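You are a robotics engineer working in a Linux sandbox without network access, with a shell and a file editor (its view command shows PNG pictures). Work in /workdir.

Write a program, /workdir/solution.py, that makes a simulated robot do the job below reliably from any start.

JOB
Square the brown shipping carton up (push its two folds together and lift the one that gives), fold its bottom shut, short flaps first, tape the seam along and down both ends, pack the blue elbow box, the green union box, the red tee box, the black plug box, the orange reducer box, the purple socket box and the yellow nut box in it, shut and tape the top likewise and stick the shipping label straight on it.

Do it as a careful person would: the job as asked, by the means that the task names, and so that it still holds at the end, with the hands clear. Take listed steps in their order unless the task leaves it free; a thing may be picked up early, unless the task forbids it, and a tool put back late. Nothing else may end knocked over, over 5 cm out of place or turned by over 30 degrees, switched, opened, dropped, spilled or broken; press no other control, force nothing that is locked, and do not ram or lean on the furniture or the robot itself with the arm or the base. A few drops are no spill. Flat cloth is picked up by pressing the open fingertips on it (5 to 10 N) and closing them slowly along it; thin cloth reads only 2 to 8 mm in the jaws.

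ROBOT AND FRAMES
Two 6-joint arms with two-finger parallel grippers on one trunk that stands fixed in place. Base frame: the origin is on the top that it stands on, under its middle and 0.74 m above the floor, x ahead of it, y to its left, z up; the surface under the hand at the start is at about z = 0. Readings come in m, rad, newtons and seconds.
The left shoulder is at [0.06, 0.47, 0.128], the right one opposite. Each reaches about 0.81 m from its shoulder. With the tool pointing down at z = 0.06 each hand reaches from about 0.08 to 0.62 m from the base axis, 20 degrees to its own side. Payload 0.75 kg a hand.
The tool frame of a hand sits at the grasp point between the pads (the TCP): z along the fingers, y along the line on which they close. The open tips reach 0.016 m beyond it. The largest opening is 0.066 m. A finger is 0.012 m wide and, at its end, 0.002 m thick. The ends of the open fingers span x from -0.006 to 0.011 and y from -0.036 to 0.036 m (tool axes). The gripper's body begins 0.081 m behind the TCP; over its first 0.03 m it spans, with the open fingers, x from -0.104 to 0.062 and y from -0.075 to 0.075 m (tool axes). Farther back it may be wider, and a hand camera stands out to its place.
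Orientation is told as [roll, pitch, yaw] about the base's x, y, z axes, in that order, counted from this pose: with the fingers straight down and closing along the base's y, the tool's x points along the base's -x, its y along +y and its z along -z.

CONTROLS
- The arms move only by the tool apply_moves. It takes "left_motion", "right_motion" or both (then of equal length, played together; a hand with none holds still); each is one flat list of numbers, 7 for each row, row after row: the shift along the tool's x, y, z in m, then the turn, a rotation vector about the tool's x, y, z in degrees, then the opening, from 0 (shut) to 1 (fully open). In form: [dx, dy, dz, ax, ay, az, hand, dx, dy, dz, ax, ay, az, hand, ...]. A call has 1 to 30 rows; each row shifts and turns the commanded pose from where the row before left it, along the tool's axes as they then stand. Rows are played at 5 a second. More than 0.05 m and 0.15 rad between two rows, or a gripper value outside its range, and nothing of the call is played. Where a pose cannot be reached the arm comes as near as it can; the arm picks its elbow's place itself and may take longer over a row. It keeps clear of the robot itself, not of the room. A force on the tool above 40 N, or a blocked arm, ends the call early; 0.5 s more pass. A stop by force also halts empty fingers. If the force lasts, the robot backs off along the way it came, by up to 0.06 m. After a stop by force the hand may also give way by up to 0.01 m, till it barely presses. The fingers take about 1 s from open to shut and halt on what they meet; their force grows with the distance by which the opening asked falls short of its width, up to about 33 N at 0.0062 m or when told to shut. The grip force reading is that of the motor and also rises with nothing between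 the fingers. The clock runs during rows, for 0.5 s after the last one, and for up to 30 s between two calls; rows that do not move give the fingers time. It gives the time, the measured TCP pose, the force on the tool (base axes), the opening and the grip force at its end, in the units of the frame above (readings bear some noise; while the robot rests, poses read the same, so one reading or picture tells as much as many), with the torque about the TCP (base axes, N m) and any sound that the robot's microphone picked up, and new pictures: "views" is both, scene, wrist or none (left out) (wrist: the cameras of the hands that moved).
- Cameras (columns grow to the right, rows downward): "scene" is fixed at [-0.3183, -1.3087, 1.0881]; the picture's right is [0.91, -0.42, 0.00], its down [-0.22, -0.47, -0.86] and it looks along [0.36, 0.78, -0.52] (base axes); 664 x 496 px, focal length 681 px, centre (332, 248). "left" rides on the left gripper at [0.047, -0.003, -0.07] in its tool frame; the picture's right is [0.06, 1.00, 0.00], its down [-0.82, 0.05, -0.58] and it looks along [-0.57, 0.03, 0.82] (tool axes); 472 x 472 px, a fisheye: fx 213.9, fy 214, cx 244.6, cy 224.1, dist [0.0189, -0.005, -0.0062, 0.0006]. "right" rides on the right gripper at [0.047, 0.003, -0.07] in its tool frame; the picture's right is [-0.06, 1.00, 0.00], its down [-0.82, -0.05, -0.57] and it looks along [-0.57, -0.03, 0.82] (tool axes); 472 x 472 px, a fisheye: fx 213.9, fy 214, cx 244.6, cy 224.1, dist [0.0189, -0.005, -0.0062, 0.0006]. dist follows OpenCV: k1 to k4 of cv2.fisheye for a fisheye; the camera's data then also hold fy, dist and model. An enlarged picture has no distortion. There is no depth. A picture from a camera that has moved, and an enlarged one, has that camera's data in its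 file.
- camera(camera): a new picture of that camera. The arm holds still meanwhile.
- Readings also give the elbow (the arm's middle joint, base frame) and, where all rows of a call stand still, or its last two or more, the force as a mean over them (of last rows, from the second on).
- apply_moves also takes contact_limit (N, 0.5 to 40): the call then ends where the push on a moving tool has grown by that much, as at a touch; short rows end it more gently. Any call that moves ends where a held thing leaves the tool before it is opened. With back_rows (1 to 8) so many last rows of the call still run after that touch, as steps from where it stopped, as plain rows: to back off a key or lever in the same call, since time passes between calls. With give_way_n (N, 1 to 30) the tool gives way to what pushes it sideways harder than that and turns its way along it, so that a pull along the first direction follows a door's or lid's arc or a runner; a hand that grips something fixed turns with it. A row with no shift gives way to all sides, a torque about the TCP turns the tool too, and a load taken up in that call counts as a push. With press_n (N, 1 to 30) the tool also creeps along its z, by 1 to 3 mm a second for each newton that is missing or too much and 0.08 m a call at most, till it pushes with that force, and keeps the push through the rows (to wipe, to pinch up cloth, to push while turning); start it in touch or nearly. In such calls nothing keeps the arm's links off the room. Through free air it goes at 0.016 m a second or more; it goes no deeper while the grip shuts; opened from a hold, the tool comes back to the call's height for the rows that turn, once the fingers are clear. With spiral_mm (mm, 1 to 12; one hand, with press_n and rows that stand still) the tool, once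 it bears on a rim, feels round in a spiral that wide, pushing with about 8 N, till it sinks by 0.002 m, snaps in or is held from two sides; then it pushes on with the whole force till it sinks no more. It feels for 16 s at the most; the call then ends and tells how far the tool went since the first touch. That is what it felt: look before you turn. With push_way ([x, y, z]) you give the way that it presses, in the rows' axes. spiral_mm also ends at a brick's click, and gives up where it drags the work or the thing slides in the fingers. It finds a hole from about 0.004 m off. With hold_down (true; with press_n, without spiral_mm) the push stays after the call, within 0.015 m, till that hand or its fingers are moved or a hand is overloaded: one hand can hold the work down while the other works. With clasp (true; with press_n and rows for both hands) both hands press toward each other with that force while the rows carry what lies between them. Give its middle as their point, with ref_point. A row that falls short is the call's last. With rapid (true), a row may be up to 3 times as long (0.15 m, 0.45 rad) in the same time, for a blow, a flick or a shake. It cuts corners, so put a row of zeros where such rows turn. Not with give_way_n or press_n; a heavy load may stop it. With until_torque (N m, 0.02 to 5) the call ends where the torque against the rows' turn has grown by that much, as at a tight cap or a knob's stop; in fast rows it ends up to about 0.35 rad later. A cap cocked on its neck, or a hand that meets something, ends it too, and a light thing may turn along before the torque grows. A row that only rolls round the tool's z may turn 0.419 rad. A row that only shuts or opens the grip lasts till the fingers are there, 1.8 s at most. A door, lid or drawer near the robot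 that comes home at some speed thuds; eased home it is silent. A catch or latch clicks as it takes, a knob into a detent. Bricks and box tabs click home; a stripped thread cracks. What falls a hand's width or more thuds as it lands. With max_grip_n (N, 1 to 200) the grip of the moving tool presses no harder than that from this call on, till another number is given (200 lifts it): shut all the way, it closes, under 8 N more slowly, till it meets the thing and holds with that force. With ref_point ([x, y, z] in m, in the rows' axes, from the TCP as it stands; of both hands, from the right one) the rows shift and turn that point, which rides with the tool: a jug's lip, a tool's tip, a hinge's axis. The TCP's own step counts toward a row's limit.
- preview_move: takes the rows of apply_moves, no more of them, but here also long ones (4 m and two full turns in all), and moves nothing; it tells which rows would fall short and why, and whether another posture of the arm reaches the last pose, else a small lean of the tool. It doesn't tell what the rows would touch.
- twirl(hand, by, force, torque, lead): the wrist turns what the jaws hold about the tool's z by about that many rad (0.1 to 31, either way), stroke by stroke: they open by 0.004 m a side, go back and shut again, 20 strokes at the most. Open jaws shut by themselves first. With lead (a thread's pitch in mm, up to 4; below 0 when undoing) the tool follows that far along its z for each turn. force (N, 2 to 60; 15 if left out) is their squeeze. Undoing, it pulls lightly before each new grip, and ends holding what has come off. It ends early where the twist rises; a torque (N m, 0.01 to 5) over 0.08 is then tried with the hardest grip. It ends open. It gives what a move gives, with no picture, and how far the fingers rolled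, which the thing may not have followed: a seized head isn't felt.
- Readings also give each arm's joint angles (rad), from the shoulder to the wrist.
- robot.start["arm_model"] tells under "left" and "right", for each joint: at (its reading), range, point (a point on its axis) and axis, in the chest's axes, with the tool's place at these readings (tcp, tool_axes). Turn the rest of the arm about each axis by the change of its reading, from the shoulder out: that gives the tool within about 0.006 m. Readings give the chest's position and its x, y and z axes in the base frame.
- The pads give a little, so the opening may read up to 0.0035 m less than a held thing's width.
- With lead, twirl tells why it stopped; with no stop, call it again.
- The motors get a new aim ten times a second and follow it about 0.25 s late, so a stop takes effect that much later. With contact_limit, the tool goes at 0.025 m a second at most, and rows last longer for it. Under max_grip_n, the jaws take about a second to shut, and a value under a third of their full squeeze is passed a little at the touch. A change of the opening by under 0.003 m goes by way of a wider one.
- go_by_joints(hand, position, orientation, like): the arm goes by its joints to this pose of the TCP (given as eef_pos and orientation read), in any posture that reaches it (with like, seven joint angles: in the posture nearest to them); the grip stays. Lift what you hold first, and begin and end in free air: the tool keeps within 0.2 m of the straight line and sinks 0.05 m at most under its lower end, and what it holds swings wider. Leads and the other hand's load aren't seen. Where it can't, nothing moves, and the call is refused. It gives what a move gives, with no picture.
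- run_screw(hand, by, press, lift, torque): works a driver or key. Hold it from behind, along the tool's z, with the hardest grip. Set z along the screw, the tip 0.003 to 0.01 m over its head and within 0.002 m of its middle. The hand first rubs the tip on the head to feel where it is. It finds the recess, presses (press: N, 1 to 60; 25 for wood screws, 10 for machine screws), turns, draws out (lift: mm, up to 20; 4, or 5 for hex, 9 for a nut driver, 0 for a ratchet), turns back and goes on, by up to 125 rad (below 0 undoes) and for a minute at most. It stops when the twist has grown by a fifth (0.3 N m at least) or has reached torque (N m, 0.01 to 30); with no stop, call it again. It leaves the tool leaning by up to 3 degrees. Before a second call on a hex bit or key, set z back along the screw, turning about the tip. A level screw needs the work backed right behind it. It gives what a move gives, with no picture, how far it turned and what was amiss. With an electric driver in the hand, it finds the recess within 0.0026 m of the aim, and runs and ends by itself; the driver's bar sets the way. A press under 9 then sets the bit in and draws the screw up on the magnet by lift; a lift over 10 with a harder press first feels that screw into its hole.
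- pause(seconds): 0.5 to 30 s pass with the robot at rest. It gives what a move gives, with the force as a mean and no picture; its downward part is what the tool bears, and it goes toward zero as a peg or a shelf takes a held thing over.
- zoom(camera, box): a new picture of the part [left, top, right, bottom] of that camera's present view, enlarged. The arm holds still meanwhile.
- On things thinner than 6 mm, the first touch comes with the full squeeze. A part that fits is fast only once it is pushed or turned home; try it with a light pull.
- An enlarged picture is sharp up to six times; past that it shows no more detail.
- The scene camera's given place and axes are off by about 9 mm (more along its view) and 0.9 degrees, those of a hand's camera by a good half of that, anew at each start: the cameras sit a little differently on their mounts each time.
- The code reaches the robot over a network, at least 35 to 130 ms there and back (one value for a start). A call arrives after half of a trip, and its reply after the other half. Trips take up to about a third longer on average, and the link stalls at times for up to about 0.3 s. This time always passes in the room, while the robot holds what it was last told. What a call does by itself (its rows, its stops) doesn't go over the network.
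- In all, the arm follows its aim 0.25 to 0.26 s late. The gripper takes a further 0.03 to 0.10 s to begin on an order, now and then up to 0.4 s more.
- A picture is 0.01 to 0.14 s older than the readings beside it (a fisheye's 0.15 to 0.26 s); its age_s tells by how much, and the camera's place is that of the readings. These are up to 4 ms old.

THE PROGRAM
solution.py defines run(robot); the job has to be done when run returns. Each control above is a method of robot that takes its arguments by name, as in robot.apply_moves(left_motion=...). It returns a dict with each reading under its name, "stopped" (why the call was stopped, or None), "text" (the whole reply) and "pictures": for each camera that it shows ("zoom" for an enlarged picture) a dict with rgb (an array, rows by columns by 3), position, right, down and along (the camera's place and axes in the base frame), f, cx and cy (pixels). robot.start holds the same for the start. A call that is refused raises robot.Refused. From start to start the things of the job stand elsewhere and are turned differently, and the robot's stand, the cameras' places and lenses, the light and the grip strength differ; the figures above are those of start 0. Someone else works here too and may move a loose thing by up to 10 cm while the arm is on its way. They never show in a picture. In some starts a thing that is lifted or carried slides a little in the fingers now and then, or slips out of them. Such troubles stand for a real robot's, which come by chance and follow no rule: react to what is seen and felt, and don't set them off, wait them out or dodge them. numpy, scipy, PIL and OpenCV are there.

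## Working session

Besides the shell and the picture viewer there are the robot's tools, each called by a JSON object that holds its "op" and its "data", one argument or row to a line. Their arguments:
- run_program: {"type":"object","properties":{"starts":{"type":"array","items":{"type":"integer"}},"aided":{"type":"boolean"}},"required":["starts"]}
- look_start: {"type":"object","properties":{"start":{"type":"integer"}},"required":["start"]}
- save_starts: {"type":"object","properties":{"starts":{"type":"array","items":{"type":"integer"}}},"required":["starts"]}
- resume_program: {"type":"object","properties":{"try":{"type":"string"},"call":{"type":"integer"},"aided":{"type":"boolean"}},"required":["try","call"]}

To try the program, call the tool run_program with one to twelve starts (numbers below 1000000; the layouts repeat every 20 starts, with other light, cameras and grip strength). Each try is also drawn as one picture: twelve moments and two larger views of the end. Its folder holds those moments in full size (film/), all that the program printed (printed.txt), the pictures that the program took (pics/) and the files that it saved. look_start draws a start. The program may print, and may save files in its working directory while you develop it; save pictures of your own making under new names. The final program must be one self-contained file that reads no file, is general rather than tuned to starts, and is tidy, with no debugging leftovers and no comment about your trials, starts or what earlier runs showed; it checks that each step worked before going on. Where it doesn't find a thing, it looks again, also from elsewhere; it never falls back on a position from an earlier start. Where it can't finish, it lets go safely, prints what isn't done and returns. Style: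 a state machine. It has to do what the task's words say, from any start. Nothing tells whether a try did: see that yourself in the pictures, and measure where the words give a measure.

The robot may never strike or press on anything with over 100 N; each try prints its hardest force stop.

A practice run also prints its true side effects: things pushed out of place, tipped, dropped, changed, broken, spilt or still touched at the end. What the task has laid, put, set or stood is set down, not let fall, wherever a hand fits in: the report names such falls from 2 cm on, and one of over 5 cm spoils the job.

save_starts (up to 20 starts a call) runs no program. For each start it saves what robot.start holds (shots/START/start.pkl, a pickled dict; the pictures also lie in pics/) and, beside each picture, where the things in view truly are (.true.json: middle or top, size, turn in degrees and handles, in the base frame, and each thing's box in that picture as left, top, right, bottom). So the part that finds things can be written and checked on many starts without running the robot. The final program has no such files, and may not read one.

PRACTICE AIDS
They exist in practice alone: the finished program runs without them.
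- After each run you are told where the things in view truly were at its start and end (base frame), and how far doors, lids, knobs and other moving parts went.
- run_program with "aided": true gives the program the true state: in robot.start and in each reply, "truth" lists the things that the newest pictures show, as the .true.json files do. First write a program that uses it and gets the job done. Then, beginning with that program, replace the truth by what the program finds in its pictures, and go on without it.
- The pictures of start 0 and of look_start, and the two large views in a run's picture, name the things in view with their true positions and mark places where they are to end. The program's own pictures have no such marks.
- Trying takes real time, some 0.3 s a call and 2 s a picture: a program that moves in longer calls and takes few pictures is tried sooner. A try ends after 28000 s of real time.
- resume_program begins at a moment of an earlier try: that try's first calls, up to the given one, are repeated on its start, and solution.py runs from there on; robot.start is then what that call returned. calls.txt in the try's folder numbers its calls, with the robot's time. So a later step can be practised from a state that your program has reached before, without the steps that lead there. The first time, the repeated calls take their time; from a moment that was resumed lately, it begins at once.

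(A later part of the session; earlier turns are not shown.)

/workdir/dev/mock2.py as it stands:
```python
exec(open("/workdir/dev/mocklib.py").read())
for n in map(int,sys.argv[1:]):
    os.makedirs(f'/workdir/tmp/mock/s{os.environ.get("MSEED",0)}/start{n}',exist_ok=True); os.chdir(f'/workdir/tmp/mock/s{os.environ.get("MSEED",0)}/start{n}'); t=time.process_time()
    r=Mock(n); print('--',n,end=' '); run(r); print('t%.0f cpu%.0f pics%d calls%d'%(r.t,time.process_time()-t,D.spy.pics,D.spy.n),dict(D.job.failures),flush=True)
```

```bash
cd /workdir; ls; ls src dev tmp | head -150; cat tmp/cfg.json; cat dev/extra.py; wc -l src/*; cat build.sh mk.sh
```

```text
__pycache__
build.sh
dev
mk.sh
pics
runs
shots
solution.py
src
start0
tmp
dev:
a1.py
a2.py
a3.py
base.py
cartlib.py
ck.py
coll.py
dims.py
e1.py
e10.py
e11.py
e12.py
e13.py
e14.py
e15.py
e16.py
e17.py
e18.py
e19.py
e2.py
e20.py
e21.py
e22.py
e23.py
e24.py
e25.py
e26.py
e27.py
e28.py
e29.py
e3.py
e30.py
e4.py
e5.py
e6.py
e7.py
e8.py
e9.py
ed.py
extra.py
gunlib.py
head.py
ident.py
l.sh
lg.sh
lib.py
mo.sh
mock.py
mock2.py
mock_extra.py
mocklib.py
mont.py
pnp.py
tl.sh
top.py
v.sh
xl.sh

src:
a_geometry.py
b_arm.py
c_things.py
d_belief.py
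e_view.py
f_arms.py
g_eyes.py
h_handwork.py
i_survey.py
j_boxes.py
k_squaring.py
l_flaps.py
m_tape.py
n_turning.py
o_packing.py
p_label.py
y_job.py
z_dev.py

tmp:
a.txt
a0.txt
a1.txt
b.txt
bends.py
cfg.json
cv.py
exp.py
extra_path.py
extra_weak.py
f1.py
f2.py
f3.py
f4.py
f5.py
f6.py
fric.py
fric2.py
fric3.py
ft.pkl
g1.py
g2.py
g3.py
guard.pkl
l.txt
log.txt
m1.png
m1.txt
m2.png
m2.txt
mA.txt
mB.txt
ma.txt
mb.txt
mk_a.txt
mk_b.txt
mock
mockA.txt
mockB.txt
mockC.txt
o1.txt
p1.py
p101.py
p102.py
p103.py
p104.py
p105.py
p110.py
p111.py
p112.py
p113.py
p114.py
p120.py
p121.py
p122.py
p130.py
p131.py
p132.py
p133.py
p140.py
p141.py
p142.py
p143.py
p144.py
p145.py
p146.py
p147.py
p148.py
p149.py
p150.py
{"truth":1,"snap":[],"stop":["take_label","fold"],"jolt":1,"seed":1}
_follow = Arms.follow
def fine_run(self, *names, _run=Script.run, **k):
    for n in names:
        if n in ('climb', 'edge') and D.job.state == 'tape':
            a = self.arms
            for goal in self.stages['right'][n]:
                now = a.pose('right'); c = steps_between(now, goal, 0.008, 0.07)
                for i in range(1, c + 1):
                    D.stage = n; a.follow(step=0.008, right=[between(now, goal, i / c)])
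                snap(n, at=D.job.site('left').top(END, 0, -0.01), radius=0.09)
        else: _run(self, n, **k)
Script.run = fine_run
   114 src/a_geometry.py
   118 src/b_arm.py
   188 src/c_things.py
   170 src/d_belief.py
   407 src/e_view.py
   433 src/f_arms.py
   248 src/g_eyes.py
   203 src/h_handwork.py
    83 src/i_survey.py
   233 src/j_boxes.py
   267 src/k_squaring.py
   219 src/l_flaps.py
   223 src/m_tape.py
   142 src/n_turning.py
    76 src/o_packing.py
   118 src/p_label.py
   231 src/y_job.py
   198 src/z_dev.py
  3671 total
#!/bin/bash
# build.sh [dev]
cd /workdir
if [ "$1" = dev ]; then (echo "import os; os.environ['OPENBLAS_NUM_THREADS']='1'"; cat src/[a-z]_*.py) > solution.py; else cat src/[a-y]_*.py > solution.py; fi
python3 -m py_compile solution.py && wc -l solution.py
#!/bin/bash
# mk.sh tries : dev build with fewer tries
cd /workdir; ./build.sh dev >/dev/null; sed -i "s/TRIES = [0-9]*/TRIES = ${1:-2}/" solution.py; date
```

```bash
cd /workdir; cat src/m_tape.py
```

```text
# ---------------------------------------------------------------- taping

GUN_GRIP, GUN_OPENING, LOOSE_GRIP, HANDLE = np.array([-0.054, -0.017, -0.0035]), 0.046, 0.034, 0.024
GUN_IN_HAND = turn(1, 25 * DEG) @ FINGERS_DOWN @ HALF_ROLL
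GUN_HELD = as_state(-GUN_IN_HAND.T @ GUN_GRIP, GUN_IN_HAND.T)
GUN_UPRIGHT = np.column_stack([-Z, X, -Y])
GUN_CORNERS = np.vstack([solid.corners + place for solid, place in zip(MODELS["gun"].solids, MODELS["gun"].places)])
GUN_WAYS = [(abs(turned) / 45 + abs(swivel) / 400, turned, swivel, toward) for turned in (0, 4, -4, 8, -8, 13, -13, 18, -18)
            for swivel, toward in ((0, -90), (0, 90), (-60, -30), (-80, 0), (65, 20))]


def gun_rising(p, G, swivel, toward):
    """Poses of the gun from lying flat to hanging free. Lifted flat it would twist in the pads,
    so it is swivelled to suit the wrist and tipped over while the bench still bears it."""
    swivelled = turn(2, swivel * DEG) @ G
    axis = cross(Z, heading(azimuth_of(swivelled[:, 0]) + toward))
    axes = [turn(2, share * swivel * DEG) @ G for share in (0, 0.33, 0.66, 1)]
    axes += [rot(axis * angle * DEG) @ swivelled for angle in (16, 32, 48, 64)]
    poses = [(p * FLAT + (0.002 - (GUN_CORNERS @ R.T)[:, 2].min()) * Z, R) for R in axes]
    return poses + [(poses[-1][0] + 0.06 * Z, axes[-1])]


class Taping(Folding):
    def gun_grip(self, hand, turned, swivel, toward):
        """Take the lying gun by its handle. Fingers that come askew keep off the roll until the gun lies straight."""
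        p, G = self.belief.pose("gun")
        shy = 0.0005 * max(0, -turned) * X
        first, G = p + G @ (GUN_GRIP - shy), turn(2, turned * DEG) @ G
        point, R = first + G @ shy, G @ GUN_IN_HAND
        return {"hover": [Pose(first - 0.1 * R[:, 2], R, GUN_OPENING)],
                "down": [Pose(first - back * R[:, 2], R, GUN_OPENING) for back in (0.04, 0)],
                "settle": [Pose(point, R, LOOSE_GRIP)],
                "lift": [Pose(p + G @ GUN_GRIP, G @ GUN_IN_HAND, 0.0)
                         for p, G in gun_rising(point - G @ GUN_GRIP, G, swivel, toward)]}

    def pick_gun(self):
        arms, belief = self.arms, self.belief
        self.inspect("gun", ["right"])
        p, G = belief.pose("gun")
        arms.walls[0] = max(arms.walls[0], (p + GUN_CORNERS @ G.T)[:, 0].max() + 0.03)
        lifts = [(cost, self.gun_grip("right", *way)["lift"], way) for cost, *way in GUN_WAYS]
        with belief.supposing():
            belief["gun"][:], belief.holder["gun"] = GUN_HELD, "right"
            choices = arms.rate("right", lifts, Room(arms, "right", other=False), 10, least=0.004)
        script = self.prepare("gun", self.gun_grip, {"right": [(-choice.score, *choice.option[2]) for choice in choices]})
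        if "gun" not in self.dropped and (self.gun_home is None or norm(belief.pose("gun")[0] - self.gun_left_at) > 0.025):
            self.gun_home = belief.pose("gun")
            self.gun_left_at = self.gun_home[0]
        script.run("down", step=0.009, slack=0.009)
        arms.grip(right=0.0)
        for _ in range(3):  # each squeeze turns the handle straighter between the pads, until it gets no thinner
            before = arms.width("right")
            arms.grip(right=LOOSE_GRIP)
            script.run("settle")
            arms.grip(right=0.0)
            if before - arms.width("right") < 0.0003:
                break
        if not HANDLE - 0.006 < arms.width("right") < HANDLE + 0.005:
            arms.grip(right=GUN_OPENING)
            belief.loosen("gun", JUST_FOUND)
            raise Trouble("the gun's handle was missed")
        arms.hold("gun", "right", np.zeros(6))
        belief.set("gun", GUN_HELD, [0.003, 0.0005, 0.002, 0.004, 0.01, 0.01])
        script.run("lift", step=0.012)

    def doubt_gun(self, angle):
        """The gun can pivot between the pads."""
        state = self.belief["gun"]
        self.belief.loosen("gun", [0.002, 0, 0.002])
        self.belief.stretch("gun", np.r_[cross(Y, state[:3]), 0, 0, 1] * angle * DEG)

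    def gun_return(self, hand, turned, swivel, toward, righted):
        """The way back down. A gun that has pivoted in the fingers can be left for the bench to turn straight."""
        state, down = self.belief["gun"], []
        pivot = rotvec(attitude(GUN_HELD) @ attitude(state).T)[1]
        corners = state[:3] + GUN_CORNERS @ attitude(state).T
        way = gun_rising(self.gun_home[0], turn(2, turned * DEG) @ self.gun_home[1], swivel, toward)
        for spared, pose in zip((0, 0, 0, 0, 0.2, 0.5, 0.8, 1), way):
            p, R, _ = self.holding("gun", *pose)
            R = R @ turn(1, -righted * pivot)
            down.insert(0, Pose(p + spared * max(0, -(p + corners @ R.T)[:, 2].min()) * Z, R, 0.0))
        opened = down[-1]._replace(opening=GUN_OPENING)
        return {"hover": [shifted(down[0], 0.06 * Z)], "down": down, "open": [opened] * 2,
                "leave": [shifted(opened, -0.1 * opened.R[:, 2])]}

    def put_gun_back(self):
        belief = self.belief
        self.doubt_gun(8)
        self.glance("gun", ["right"])
        self.doubt_gun(4)
        ways = [(1.5 * cost + 0.1 * righted, *way, righted) for cost, *way in GUN_WAYS for righted in (0, 0.5, 1)]
        script = self.prepare("gun", self.gun_return, {"right": ways})
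        script.run("down", step=0.012)
        belief.let_go("gun", JUST_FOUND)
        self.dropped.add("gun")
        belief.set("gun", as_state(self.gun_home[0], turn(2, script.variants["right"][0] * DEG) @ self.gun_home[1]), JUST_FOUND)
        script.run("open", "leave", step=0.02)
        if not self.glance("gun", ["right"]).confirms("gun"):
            self.inspect("gun", ["right"])
        self.gun_left_at = belief.pose("gun")[0]
        self.dropped.discard("gun")

    def gun_is_home(self):
        p, G = self.belief.pose("gun")
        return norm(p - self.gun_home[0]) < 0.035 and norm(rotvec(G @ self.gun_home[1].T)) < 25 * DEG

    def gun_stroke(self, twist):
        """The roller runs up the far end, along the seam and down the near end. It hops the edges, on which it would
        catch. Against the ends the gun gives in the fingers, so there the hand is twisted further to press it on."""
        site = self.site("left")

        def at(s, z, tilt=0, twist=0):
            w = 0.002 + 0.005 * ramp(s, -0.08, -0.13)
            G = site.R @ turn(2, 1.5 * DEG * (s > END)) @ turn(1, -tilt * DEG) @ GUN_UPRIGHT
            pose = self.holding("gun", site.top(s, w, ROLLER_RADIUS + 0.001 + z) - G @ ROLLER, G)
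            return pose._replace(R=rot(site.R[:, 1] * twist * DEG) @ pose.R)

        return {"hover": [at(0.17, 0.06)], "hold": [], "lower": [at(0.15, 0, 6), at(0.141, -0.052, 14)],
                "touch": [at(0.12, -0.052, 14)], "stick": [at(0.12, -0.052, 14, twist), at(0.12, -0.049, 14, twist)],
                "climb": [at(0.12, -0.048, 14, twist + 2), at(0.12, -0.013, 14, twist + 5), at(0.114, 0.014, 5)],
                "edge": [at(0.096, 0.015), at(0.093, -0.012), at(0.075, -0.012)], "aside": [],
                "along": [at(-0.08, -0.012)], "anchor": [], "over": [at(-0.103, -0.012, 12), at(-0.118, -0.012, 18)],
                "tilt": [at(-0.132, -0.008, 26), at(-0.146, -0.008, 36)],
                "meet": [at(-0.134, -0.011, 49), at(-0.122, -0.014, 52)],
                "down": [at(-0.122, -0.014, 52, -twist - 4), at(-0.122, -0.046, 52, -twist - 4)],
                "off": [at(-0.132, -0.03, 47, -twist / 2)],
                "tear": [at(-0.15, 0.04, 25), at(-0.11, 0.08, 6)], "leave": [at(-0.06, 0.09)]}

    def steadying(self, flip, azimuth, aside, pitch):
        """The left hand first holds the flaps shut, and then the carton down."""
        site = self.site("left")
        first = np.clip(self.folds()[0].min(), 42, 90)

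        def across(fold, lift=0.0):
            inward, up = swung(fold, 0.055, 0.003)
            return tip_pose(site.by_long(HALF, up + lift + 0.005, 0), site.axes(azimuth, 60, 180 * flip),
                            min(FULL_OPENING, 2 * (HALF - inward) - 0.003))

        def beside(z, out=0.0):
            return tip_pose(site.top(0.02, 0.058 + out, z), site.axes(aside, pitch, 180 * flip), 0.0)

        return {"hover": [across(first, 0.05)],
                "hold": [across(first, 0.01), across(first), across((first + 90) / 2), across(90), across(90, -0.012)],
                "aside": [across(90, 0.02), across(90, 0.06), beside(0.06, 0.025)],
                "anchor": [beside(0.02), beside(-0.013)], "leave": [beside(0.06, 0.025)]}

    def stroking(self, hand, *variant):
        return self.gun_stroke(*variant) if hand == "right" else self.steadying(*variant)

    STROKES = {"right": [(0, 14)],
               "left": [(abs(azimuth) / 150 + abs(aside + 50) / 150 + (pitch - 45) / 150, flip, azimuth, aside, pitch)
                        for flip in (0, 1) for azimuth in (0, -12) for aside in (-50, -65, -35) for pitch in (45, 57)]}

    def tape(self):
        """One strip. The sound of the unwinding tape tells that it has taken."""
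        arms = self.arms
        self.doubt_gun(8)
        script = self.prepare("carton", self.stroking, self.STROKES, UPPER_FLAPS)
        if "gun" in self.eyes.unsure:
            raise Trouble("the gun does not sit in the fingers as it should")
        self.expect_flaps(90, 90, 89, doubt=1, shift=0.006)
        script.run("hold", step=0.01, slack=0.02)
        script.run("lower", step=0.02, slack=0.015)
        arms.heard = ""
        script.run("touch", step=0.008)
        for twist in range(6, 27, 4):
            script.stages["right"] = self.gun_stroke(twist)
            script.run("stick")
            if "rip" in arms.heard:
                break
        else:
            script.run("touch", "lower", "hover", step=0.016)
            raise Trouble("the tape did not take on the far end")
        script.run("climb", step=0.008)
        self.eyes.sealed, self.eyes.doubts = True, []
        self.doubt_gun(6)
        self.glance("gun", ["right"])
        script.stages["right"] = self.gun_stroke(twist)
        script.run("edge", step=0.008)
        script.run("aside", step=0.02)
        script.run("along", "anchor", "over", "tilt", step=0.008)
        for more in (0, 5, 10):
            script.stages["right"] = self.gun_stroke(twist + more)
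            arms.heard = ""
            script.run("meet", "down", "off", step=0.008)
            if "rip" in arms.heard:
                break
        script.run("tear", "leave", step=0.016)

    def tape_cover(self, views):
        """The shares of the seam, and of a tail down either end, on which the pictures show tape."""
        site, covers = self.site("left"), []
        lines = [(Z, [site.top(s, 0) for s in np.linspace(-0.1, 0.1, 21)])]
        lines += [(end * site.R[:, 0], [site.top(end * (END + CARD / 2), 0, -z) for z in np.linspace(0.012, 0.038, 7)])
                  for end in (1, -1)]
        for normal, line in lines:
            points = np.array(line)[:, None] + np.array([-0.04, -0.011, 0.011, 0.04])[:, None] * site.R[:, 1]
            taped = np.zeros(len(line), bool)
            for view in views:
                pixels = view.pixels(points)
                rgb = view.sample(pixels)
                seen = (view.shows(pixels) & (unit(view.p - points) @ normal > 0.25) & (robot_likeness(rgb) < 0.5)).all(axis=1)
                tint = np.log(rgb[..., 0] + 0.02) - np.log(rgb[..., 2] + 0.02)
                taped |= seen & (np.abs(tint[:, [1, 2]] - tint[:, [0, 3]]).min(axis=1) > 0.17)
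            covers.append(taped.mean())
        return covers

    def tape_holds(self):
        """Look at the carton from both ends: does tape run all along the seam and down the ends?"""
        options = {}
        for h in HANDS:
            site = self.site(h)
            options[h] = [(abs(aside) / 120 + abs(pitch - 45) / 80 + abs(distance - 0.22) * 4,
                           [vantage(site.top(-END, 0), azimuth_of(site.R[:, 0]) + aside, pitch, distance)])
                          for aside in (0, 20, -20, 40, -40) for pitch in (45, 35, 55) for distance in (0.22, 0.17)]
        self.go(self.arms.choose(options, other=False))
        views = [self.eyes.look(h) for h in HANDS] + [self.eyes.close_up(self.belief.pose("carton")[0], 0.24)]
        if not self.eyes.study(views).confirms("carton"):
            self.eyes.sealed = False
            raise Trouble("the carton is not as expected")
        return min(self.tape_cover(views)) > 0.84
```

```bash
cd /workdir; cp dev/extra.py tmp/extra_fine.py; : > dev/extra.py; echo '{"truth":1,"snap":["peel","lay","draw","middle","tear"],"stop":[],"jolt":1,"seed":1}' > tmp/cfg.json; ./mk.sh 5; (MSEED=1 timeout 400 python3 dev/mock2.py 11 3 > tmp/mockA.txt 2>&1 &) ; MSEED=2 timeout 400 python3 dev/mock2.py 8 15 > tmp/mockB.txt 2>&1; sleep 20; tail -n 8 tmp/mockA.txt tmp/mockB.txt
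```

```text
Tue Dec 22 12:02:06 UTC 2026
==> tmp/mockA.txt <==
-- 11 The carton is packed, sealed and labelled.
t968 cpu12 pics187 calls350 {}
-- 3 The carton is packed, sealed and labelled.
t978 cpu13 pics197 calls361 {}

==> tmp/mockB.txt <==
-- 8 The carton is packed, sealed and labelled.
t1000 cpu58 pics204 calls374 {}
-- 15 The carton is packed, sealed and labelled.
t990 cpu13 pics197 calls362 {}
```

```bash
cd /workdir; diff <(sed -n '/def gun_stroke/,/def steadying/p' tmp/src_084/m_tape.py) <(sed -n '/def gun_stroke/,/def steadying/p' src/m_tape.py); diff <(sed -n '/def tape(self)/,/def tape_cover/p' tmp/src_084/m_tape.py) <(sed -n '/def tape(self)/,/def tape_cover/p' src/m_tape.py); cat tmp/strokes.py
```

```text
6c6,7
<         def at(s, z, tilt=0, twist=0, w=0.0):
---
>         def at(s, z, tilt=0, twist=0):
>             w = 0.002 + 0.005 * ramp(s, -0.08, -0.13)
11,18c12,16
<         def on_seam(s, tilt=0):
<             return at(s, -0.01, tilt, w=-0.012)
< 
<         return {"hover": [at(0.17, 0.06)], "hold": [], "lower": [at(0.15, 0, 4), at(0.141, -0.052, 8)],
<                 "touch": [at(0.12, -0.052, 8)], "stick": [at(0.12, -0.052, 8, twist), at(0.12, -0.049, 8, twist)],
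<                 "climb": [at(0.12, -0.048, 8, twist + 3), at(0.12, -0.011, 8, twist + 3), at(0.114, 0.014, 3)],
<                 "edge": [at(0.096, 0.015), on_seam(0.093), on_seam(0.075)], "aside": [],
<                 "along": [on_seam(-0.08)], "anchor": [], "over": [on_seam(-0.105, 12), on_seam(-0.12, 18)],
---
>         return {"hover": [at(0.17, 0.06)], "hold": [], "lower": [at(0.15, 0, 6), at(0.141, -0.052, 14)],
>                 "touch": [at(0.12, -0.052, 14)], "stick": [at(0.12, -0.052, 14, twist), at(0.12, -0.049, 14, twist)],
>                 "climb": [at(0.12, -0.048, 14, twist + 2), at(0.12, -0.013, 14, twist + 5), at(0.114, 0.014, 5)],
>                 "edge": [at(0.096, 0.015), at(0.093, -0.012), at(0.075, -0.012)], "aside": [],
>                 "along": [at(-0.08, -0.012)], "anchor": [], "over": [at(-0.103, -0.012, 12), at(-0.118, -0.012, 18)],
20c18
<                 "meet": [at(-0.14, -0.011, 52), at(-0.122, -0.014, 52)],
---
>                 "meet": [at(-0.134, -0.011, 49), at(-0.122, -0.014, 52)],
22c20
<                 "off": [at(-0.134, -0.03, 52, -twist / 2)],
---
>                 "off": [at(-0.132, -0.03, 47, -twist / 2)],
21c21
<         script.run("climb", "edge", step=0.008)
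---
>         script.run("climb", step=0.008)
22a23,26
>         self.doubt_gun(6)
>         self.glance("gun", ["right"])
>         script.stages["right"] = self.gun_stroke(twist)
>         script.run("edge", step=0.008)
import glob,re,sys
for d in sorted(glob.glob('/workdir/runs/%s_*'%(sys.argv[1]))):
    rows=[];cur=None
    for l in open(d+'/log.txt'):
        m=re.search(r' (\w+) +roller\[([^\]]*)\] rot\[([^\]]*)\]',l)
        if 'heard' in l and cur is not None and 'snap' in l: cur['snap']='S@'+last
        if not m: continue
        st=m[1]; p=[int(x) for x in m[2].split()]; r=[int(x) for x in m[3].split()]; last=st
        if st=='hold': cur={}; rows.append(cur); cur['yaw']=re.search(r'yaw(-?\d+)',l)[1]
        if cur is not None: cur[st]=(p,r)
    for c in rows:
        print(d[-11:],c['yaw'],' '.join(f"{k[:3]}{c[k][0][1]:3d}/{c[k][1][0]:2d}/{c[k][1][2]:2d}" for k in ('lower','stick','climb','edge','along','over','tilt','meet','down') if k in c), c['down'][0][2] if 'down' in c else '',c.get('snap',''))
```

```bash
cd /workdir; for r in 091_start45 091_start49 091_start40; do echo == $r; grep -nE " (lower|touch|stick|climb|edge) +roller|  cover|heard" runs/$r/log.txt | cut -c1-190 | tail -n 46; done
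```

```text
== 091_start45
274:#311 t568     apply_moves   heard: rip, rip, rip
277:#313 t574     apply_moves   heard: rip
281:#316 t581     apply_moves   heard: rip
284:#318 t586     apply_moves   heard: snap
304:#338 t624    cover [1. 1. 1.]
541:#626 t1122    lower roller[135   3 -49] rot[  0 -13   3] r[ 1  1 -7] w22 TRUE [329 -17  55] yaw-48.0 tilt93 a88 bT89 fT90 lT90 rT90
542:#627 t1123    touch roller[126   4 -48] rot[  0 -15   1] r[ 6 -2 -6] w22 TRUE [329 -17  55] yaw-48.0 tilt93 a88 bT89 fT90 lT90 rT90
543:#628 t1125     apply_moves   heard: rip
544:#628 t1125    stick roller[127   9 -44] rot[  2 -15   0] r[ 7 -5 -4] w22 TRUE [329 -17  55] yaw-48.0 tilt92 a88 bT89 fT90 lT90 rT90
545:#629 t1127     apply_moves   heard: rip
546:#629 t1127    climb roller[108  19  21] rot[ 5 -5  2] r[ 1  0 -2] w21 TRUE [329 -17  55] yaw-48.0 tilt92 a88 bT89 fT90 lT90 rT90
549:#632 t1130     apply_moves   heard: snap, rip
550:#632 t1130    edge roller[67  5 12] rot[1 2 0] r[ 1 -2 10] w21 TRUE [330 -17  56] yaw-48.0 tilt92 a88 bT90 fT90 lT90 rT90
552:#634 t1138     apply_moves   heard: rip, rip, rip
555:#636 t1144     apply_moves   heard: rip
559:#639 t1150     apply_moves   heard: rip
562:#641 t1156     apply_moves   heard: snap
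582:#661 t1197    cover [0.95 0.57 1.  ]
603:#684 t1241    lower roller[136   3 -48] rot[  1 -14   3] r[-1  1 -6] w22 TRUE [330 -17  55] yaw-48.0 tilt92 a88 bT90 fT90 lT90 rT90
604:#685 t1243    touch roller[126   4 -47] rot[  0 -15   1] r[ 5 -2 -6] w22 TRUE [330 -17  55] yaw-48.0 tilt92 a88 bT90 fT90 lT90 rT90
605:#686 t1244     apply_moves   heard: rip
606:#686 t1244    stick roller[127  10 -45] rot[  2 -15   0] r[ 7 -5 -5] w22 TRUE [330 -17  55] yaw-48.0 tilt92 a88 bT90 fT90 lT90 rT90
607:#687 t1246     apply_moves   heard: rip
608:#687 t1246    climb roller[108  19  21] rot[ 5 -5  3] r[-1  1 -3] w22 TRUE [330 -17  55] yaw-48.0 tilt92 a88 bT90 fT90 lT90 rT90
611:#690 t1249     apply_moves   heard: snap, rip
612:#690 t1249    edge roller[67  5 12] rot[1 2 0] r[ 1 -2  9] w22 TRUE [330 -17  55] yaw-48.0 tilt91 a88 bT90 fT90 lT90 rT90
614:#692 t1257     apply_moves   heard: rip, rip, rip
617:#694 t1263     apply_moves   heard: rip
621:#697 t1270     apply_moves   heard: rip
623:#698 t1271     apply_moves   heard: rip
625:#699 t1275     apply_moves   heard: snap
641:#717 t1314    cover [0.95 0.57 1.  ]
662:#740 t1358    lower roller[138   1 -46] rot[  0 -14   2] r[ 0 -1 -6] w22 TRUE [330 -17  55] yaw-48.0 tilt92 a88 bT90 fT90 lT90 rT90
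663:#741 t1360    touch roller[128   2 -44] rot[  0 -16   1] r[ 5 -4 -6] w22 TRUE [330 -17  55] yaw-48.0 tilt92 a88 bT90 fT90 lT90 rT90
664:#742 t1361     apply_moves   heard: rip
665:#742 t1361    stick roller[126   9 -43] rot[  2 -14   0] r[ 8 -7 -6] w22 TRUE [330 -17  55] yaw-48.0 tilt92 a88 bT90 fT90 lT90 rT90
666:#743 t1364     apply_moves   heard: rip
667:#743 t1364    climb roller[110  22  24] rot[ 6 -5  1] r[ 1  1 -2] w22 TRUE [330 -17  55] yaw-48.0 tilt92 a88 bT90 fT90 lT90 rT90
670:#746 t1366     apply_moves   heard: snap, rip, rip
671:#746 t1366    edge roller[68  6 12] rot[ 1  2 -1] r[ 2 -4 10] w22 TRUE [330 -17  54] yaw-48.0 tilt91 a88 bT90 fT90 lT90 rT90
673:#748 t1374     apply_moves   heard: rip, rip, rip
676:#750 t1380     apply_moves   heard: rip
680:#753 t1387     apply_moves   heard: rip
682:#754 t1389     apply_moves   heard: rip
684:#755 t1392     apply_moves   heard: snap
702:#775 t1429    cover [0.95 0.57 1.  ]
== 091_start49
207:#241 t485    lower roller[137  -1 -48] rot[ -1 -13   2] r[ 0  0 -5] w22 TRUE [324 -29 126] yaw-39.0 tilt90 a87 bB88 fB88 lB90 rB90
208:#242 t486    touch roller[128   0 -48] rot[ -1 -15   1] r[ 5 -3 -7] w22 TRUE [324 -29 126] yaw-39.0 tilt90 a87 bB88 fB88 lB90 rB90
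209:#243 t488     apply_moves   heard: rip
210:#243 t488    stick roller[127   4 -43] rot[  0 -14  -1] r[ 7 -4 -4] w22 TRUE [324 -29 126] yaw-39.0 tilt90 a87 bB88 fB88 lB90 rB90
211:#244 t491     apply_moves   heard: rip
212:#244 t491    climb roller[115  12  19] rot[ 2 -5  1] r[ 2  0 -3] w22 TRUE [324 -28 126] yaw-39.0 tilt90 a87 bB88 fB88 lB90 rB90
215:#247 t494     apply_moves   heard: rip, rip
216:#247 t494    edge roller[67 -1 14] rot[1 2 0] r[-2 -5 12] w22 TRUE [324 -28 126] yaw-39.0 tilt90 a87 bB88 fB88 lB90 rB90
218:#249 t502     apply_moves   heard: rip, rip, rip
221:#251 t508     apply_moves   heard: rip
225:#254 t516     apply_moves   heard: rip
228:#256 t521     apply_moves   heard: snap
247:#275 t554    cover [1. 1. 1.]
451:#520 t973    lower roller[140   2 -46] rot[  0 -14   2] r[ 2  0 -4] w22 TRUE [314 -33  54] yaw-53.0 tilt91 a88 bT90 fT90 lT90 rT90
452:#521 t974    touch roller[127   4 -44] rot[  0 -16   1] r[ 5 -2 -2] w22 TRUE [314 -33  54] yaw-53.0 tilt91 a88 bT90 fT90 lT90 rT90
453:#522 t975     apply_moves   heard: rip
454:#522 t975    stick roller[127   4 -45] rot[  0 -15   1] r[ 7 -4 -5] w22 TRUE [314 -33  54] yaw-53.0 tilt91 a88 bT90 fT90 lT90 rT90
455:#523 t978     apply_moves   heard: rip
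456:#523 t978    climb roller[113  22  19] rot[ 5 -6  2] r[ 3  1 -3] w22 TRUE [314 -33  54] yaw-53.0 tilt91 a88 bT90 fT90 lT90 rT90
459:#526 t981     apply_moves   heard: snap, rip
460:#526 t981    edge roller[69  6 11] rot[1 1 0] r[ 3 -1  9] w22 TRUE [314 -33  54] yaw-53.0 tilt90 a88 bT90 fT90 lT90 rT90
462:#528 t989     apply_moves   heard: rip, rip, rip
465:#530 t996     apply_moves   heard: rip
469:#533 t1003     apply_moves   heard: rip
472:#535 t1008     apply_moves   heard: snap
491:#554 t1041    cover [0.95 0.57 1.  ]
514:#578 t1084    lower roller[140   0 -46] rot[  0 -14   1] r[ 0 -1 -4] w22 TRUE [314 -33  53] yaw-53.0 tilt91 a88 bT90 fT90 lT90 rT90
515:#579 t1086    touch roller[127   1 -44] rot[  0 -15   0] r[ 4 -2 -2] w22 TRUE [314 -33  53] yaw-53.0 tilt91 a88 bT90 fT90 lT90 rT90
516:#580 t1087     apply_moves   heard: rip
517:#580 t1087    stick roller[126   3 -44] rot[  0 -14   0] r[ 7 -5 -5] w22 TRUE [314 -33  53] yaw-53.0 tilt91 a88 bT90 fT90 lT90 rT90
518:#581 t1090     apply_moves   heard: rip
519:#581 t1090    climb roller[115  19  19] rot[ 5 -6  2] r[ 1  0 -3] w22 TRUE [314 -33  53] yaw-53.0 tilt90 a88 bT90 fT90 lT90 rT90
522:#584 t1093     apply_moves   heard: rip
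523:#584 t1093    edge roller[67  2 11] rot[ 1  2 -1] r[ 1 -3  8] w22 TRUE [314 -33  53] yaw-53.0 tilt90 a88 bT90 fB89 fT90 lT90
525:#586 t1101     apply_moves   heard: rip, rip, rip
528:#588 t1107     apply_moves   heard: rip
532:#591 t1115     apply_moves   heard: rip
535:#593 t1120     apply_moves   heard: snap
556:#612 t1160    cover [1. 1. 1.]
== 091_start40
242:#281 t537    lower roller[144   0 -48] rot[ -1 -14   2] r[ 3 -1 -7] w22 TRUE [348   0 126] yaw-43.0 tilt90 a90 bB90 fB90 lB90 rB90
243:#282 t538    touch roller[127  -1 -46] rot[  0 -14   3] r[ 4 -3 -6] w22 TRUE [348   0 126] yaw-43.0 tilt90 a90 bB90 fB90 lB90 rB90
244:#283 t540     apply_moves   heard: rip
245:#283 t540    stick roller[127   1 -43] rot[  0 -13  -1] r[ 8 -7 -4] w22 TRUE [348   0 126] yaw-43.0 tilt90 a90 bB90 fB90 lB90 rB90
246:#284 t543     apply_moves   heard: rip
247:#284 t543    climb roller[119   7  21] rot[ 1 -6  3] r[ 2 -1 -2] w22 TRUE [348   0 126] yaw-43.0 tilt90 a90 bB90 fB90 lB90 rB90
250:#287 t546     apply_moves   heard: rip
251:#287 t546    edge roller[71 -3 12] rot[0 2 0] r[ 1 -6  8] w22 TRUE [348   0 126] yaw-43.0 tilt90 a90 bB90 fB90 lB90 rB90
253:#289 t554     apply_moves   heard: rip, rip, rip
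256:#291 t560     apply_moves   heard: rip
258:#292 t563     apply_moves   heard: rip
261:#294 t567     apply_moves   heard: rip
264:#296 t572     apply_moves   heard: snap
283:#315 t606    cover [1. 1. 1.]
480:#553 t1019    lower roller[139   0 -48] rot[  0 -13   2] r[ 0  0 -7] w22 TRUE [324  -7  52] yaw-41.0 tilt90 a90 bT90 fT90 lT90 rT90
481:#554 t1020    touch roller[128   0 -46] rot[  0 -15   1] r[ 4 -2 -6] w22 TRUE [324  -7  52] yaw-41.0 tilt90 a90 bT90 fT90 lT90 rT90
482:#555 t1021     apply_moves   heard: rip
483:#555 t1021    stick roller[128   1 -44] rot[  0 -13   1] r[ 8 -5 -6] w22 TRUE [324  -7  52] yaw-41.0 tilt90 a90 bT90 fT90 lT90 rT90
484:#556 t1024     apply_moves   heard: rip
485:#556 t1024    climb roller[116  11  22] rot[ 3 -5  1] r[ 0  0 -2] w22 TRUE [324  -7  52] yaw-41.0 tilt90 a90 bT90 fT90 lT90 rT90
488:#559 t1027     apply_moves   heard: rip
489:#559 t1027    edge roller[73 -1 12] rot[0 1 0] r[ 1 -4  9] w22 TRUE [324  -7  52] yaw-41.0 tilt90 a90 bT90 fT90 lT90 rT90
491:#561 t1034     apply_moves   heard: rip, rip, rip
494:#563 t1040     apply_moves   heard: rip
498:#566 t1048     apply_moves   heard: rip
501:#568 t1053     apply_moves   heard: snap
520:#587 t1086    cover [1. 1. 1.]
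```

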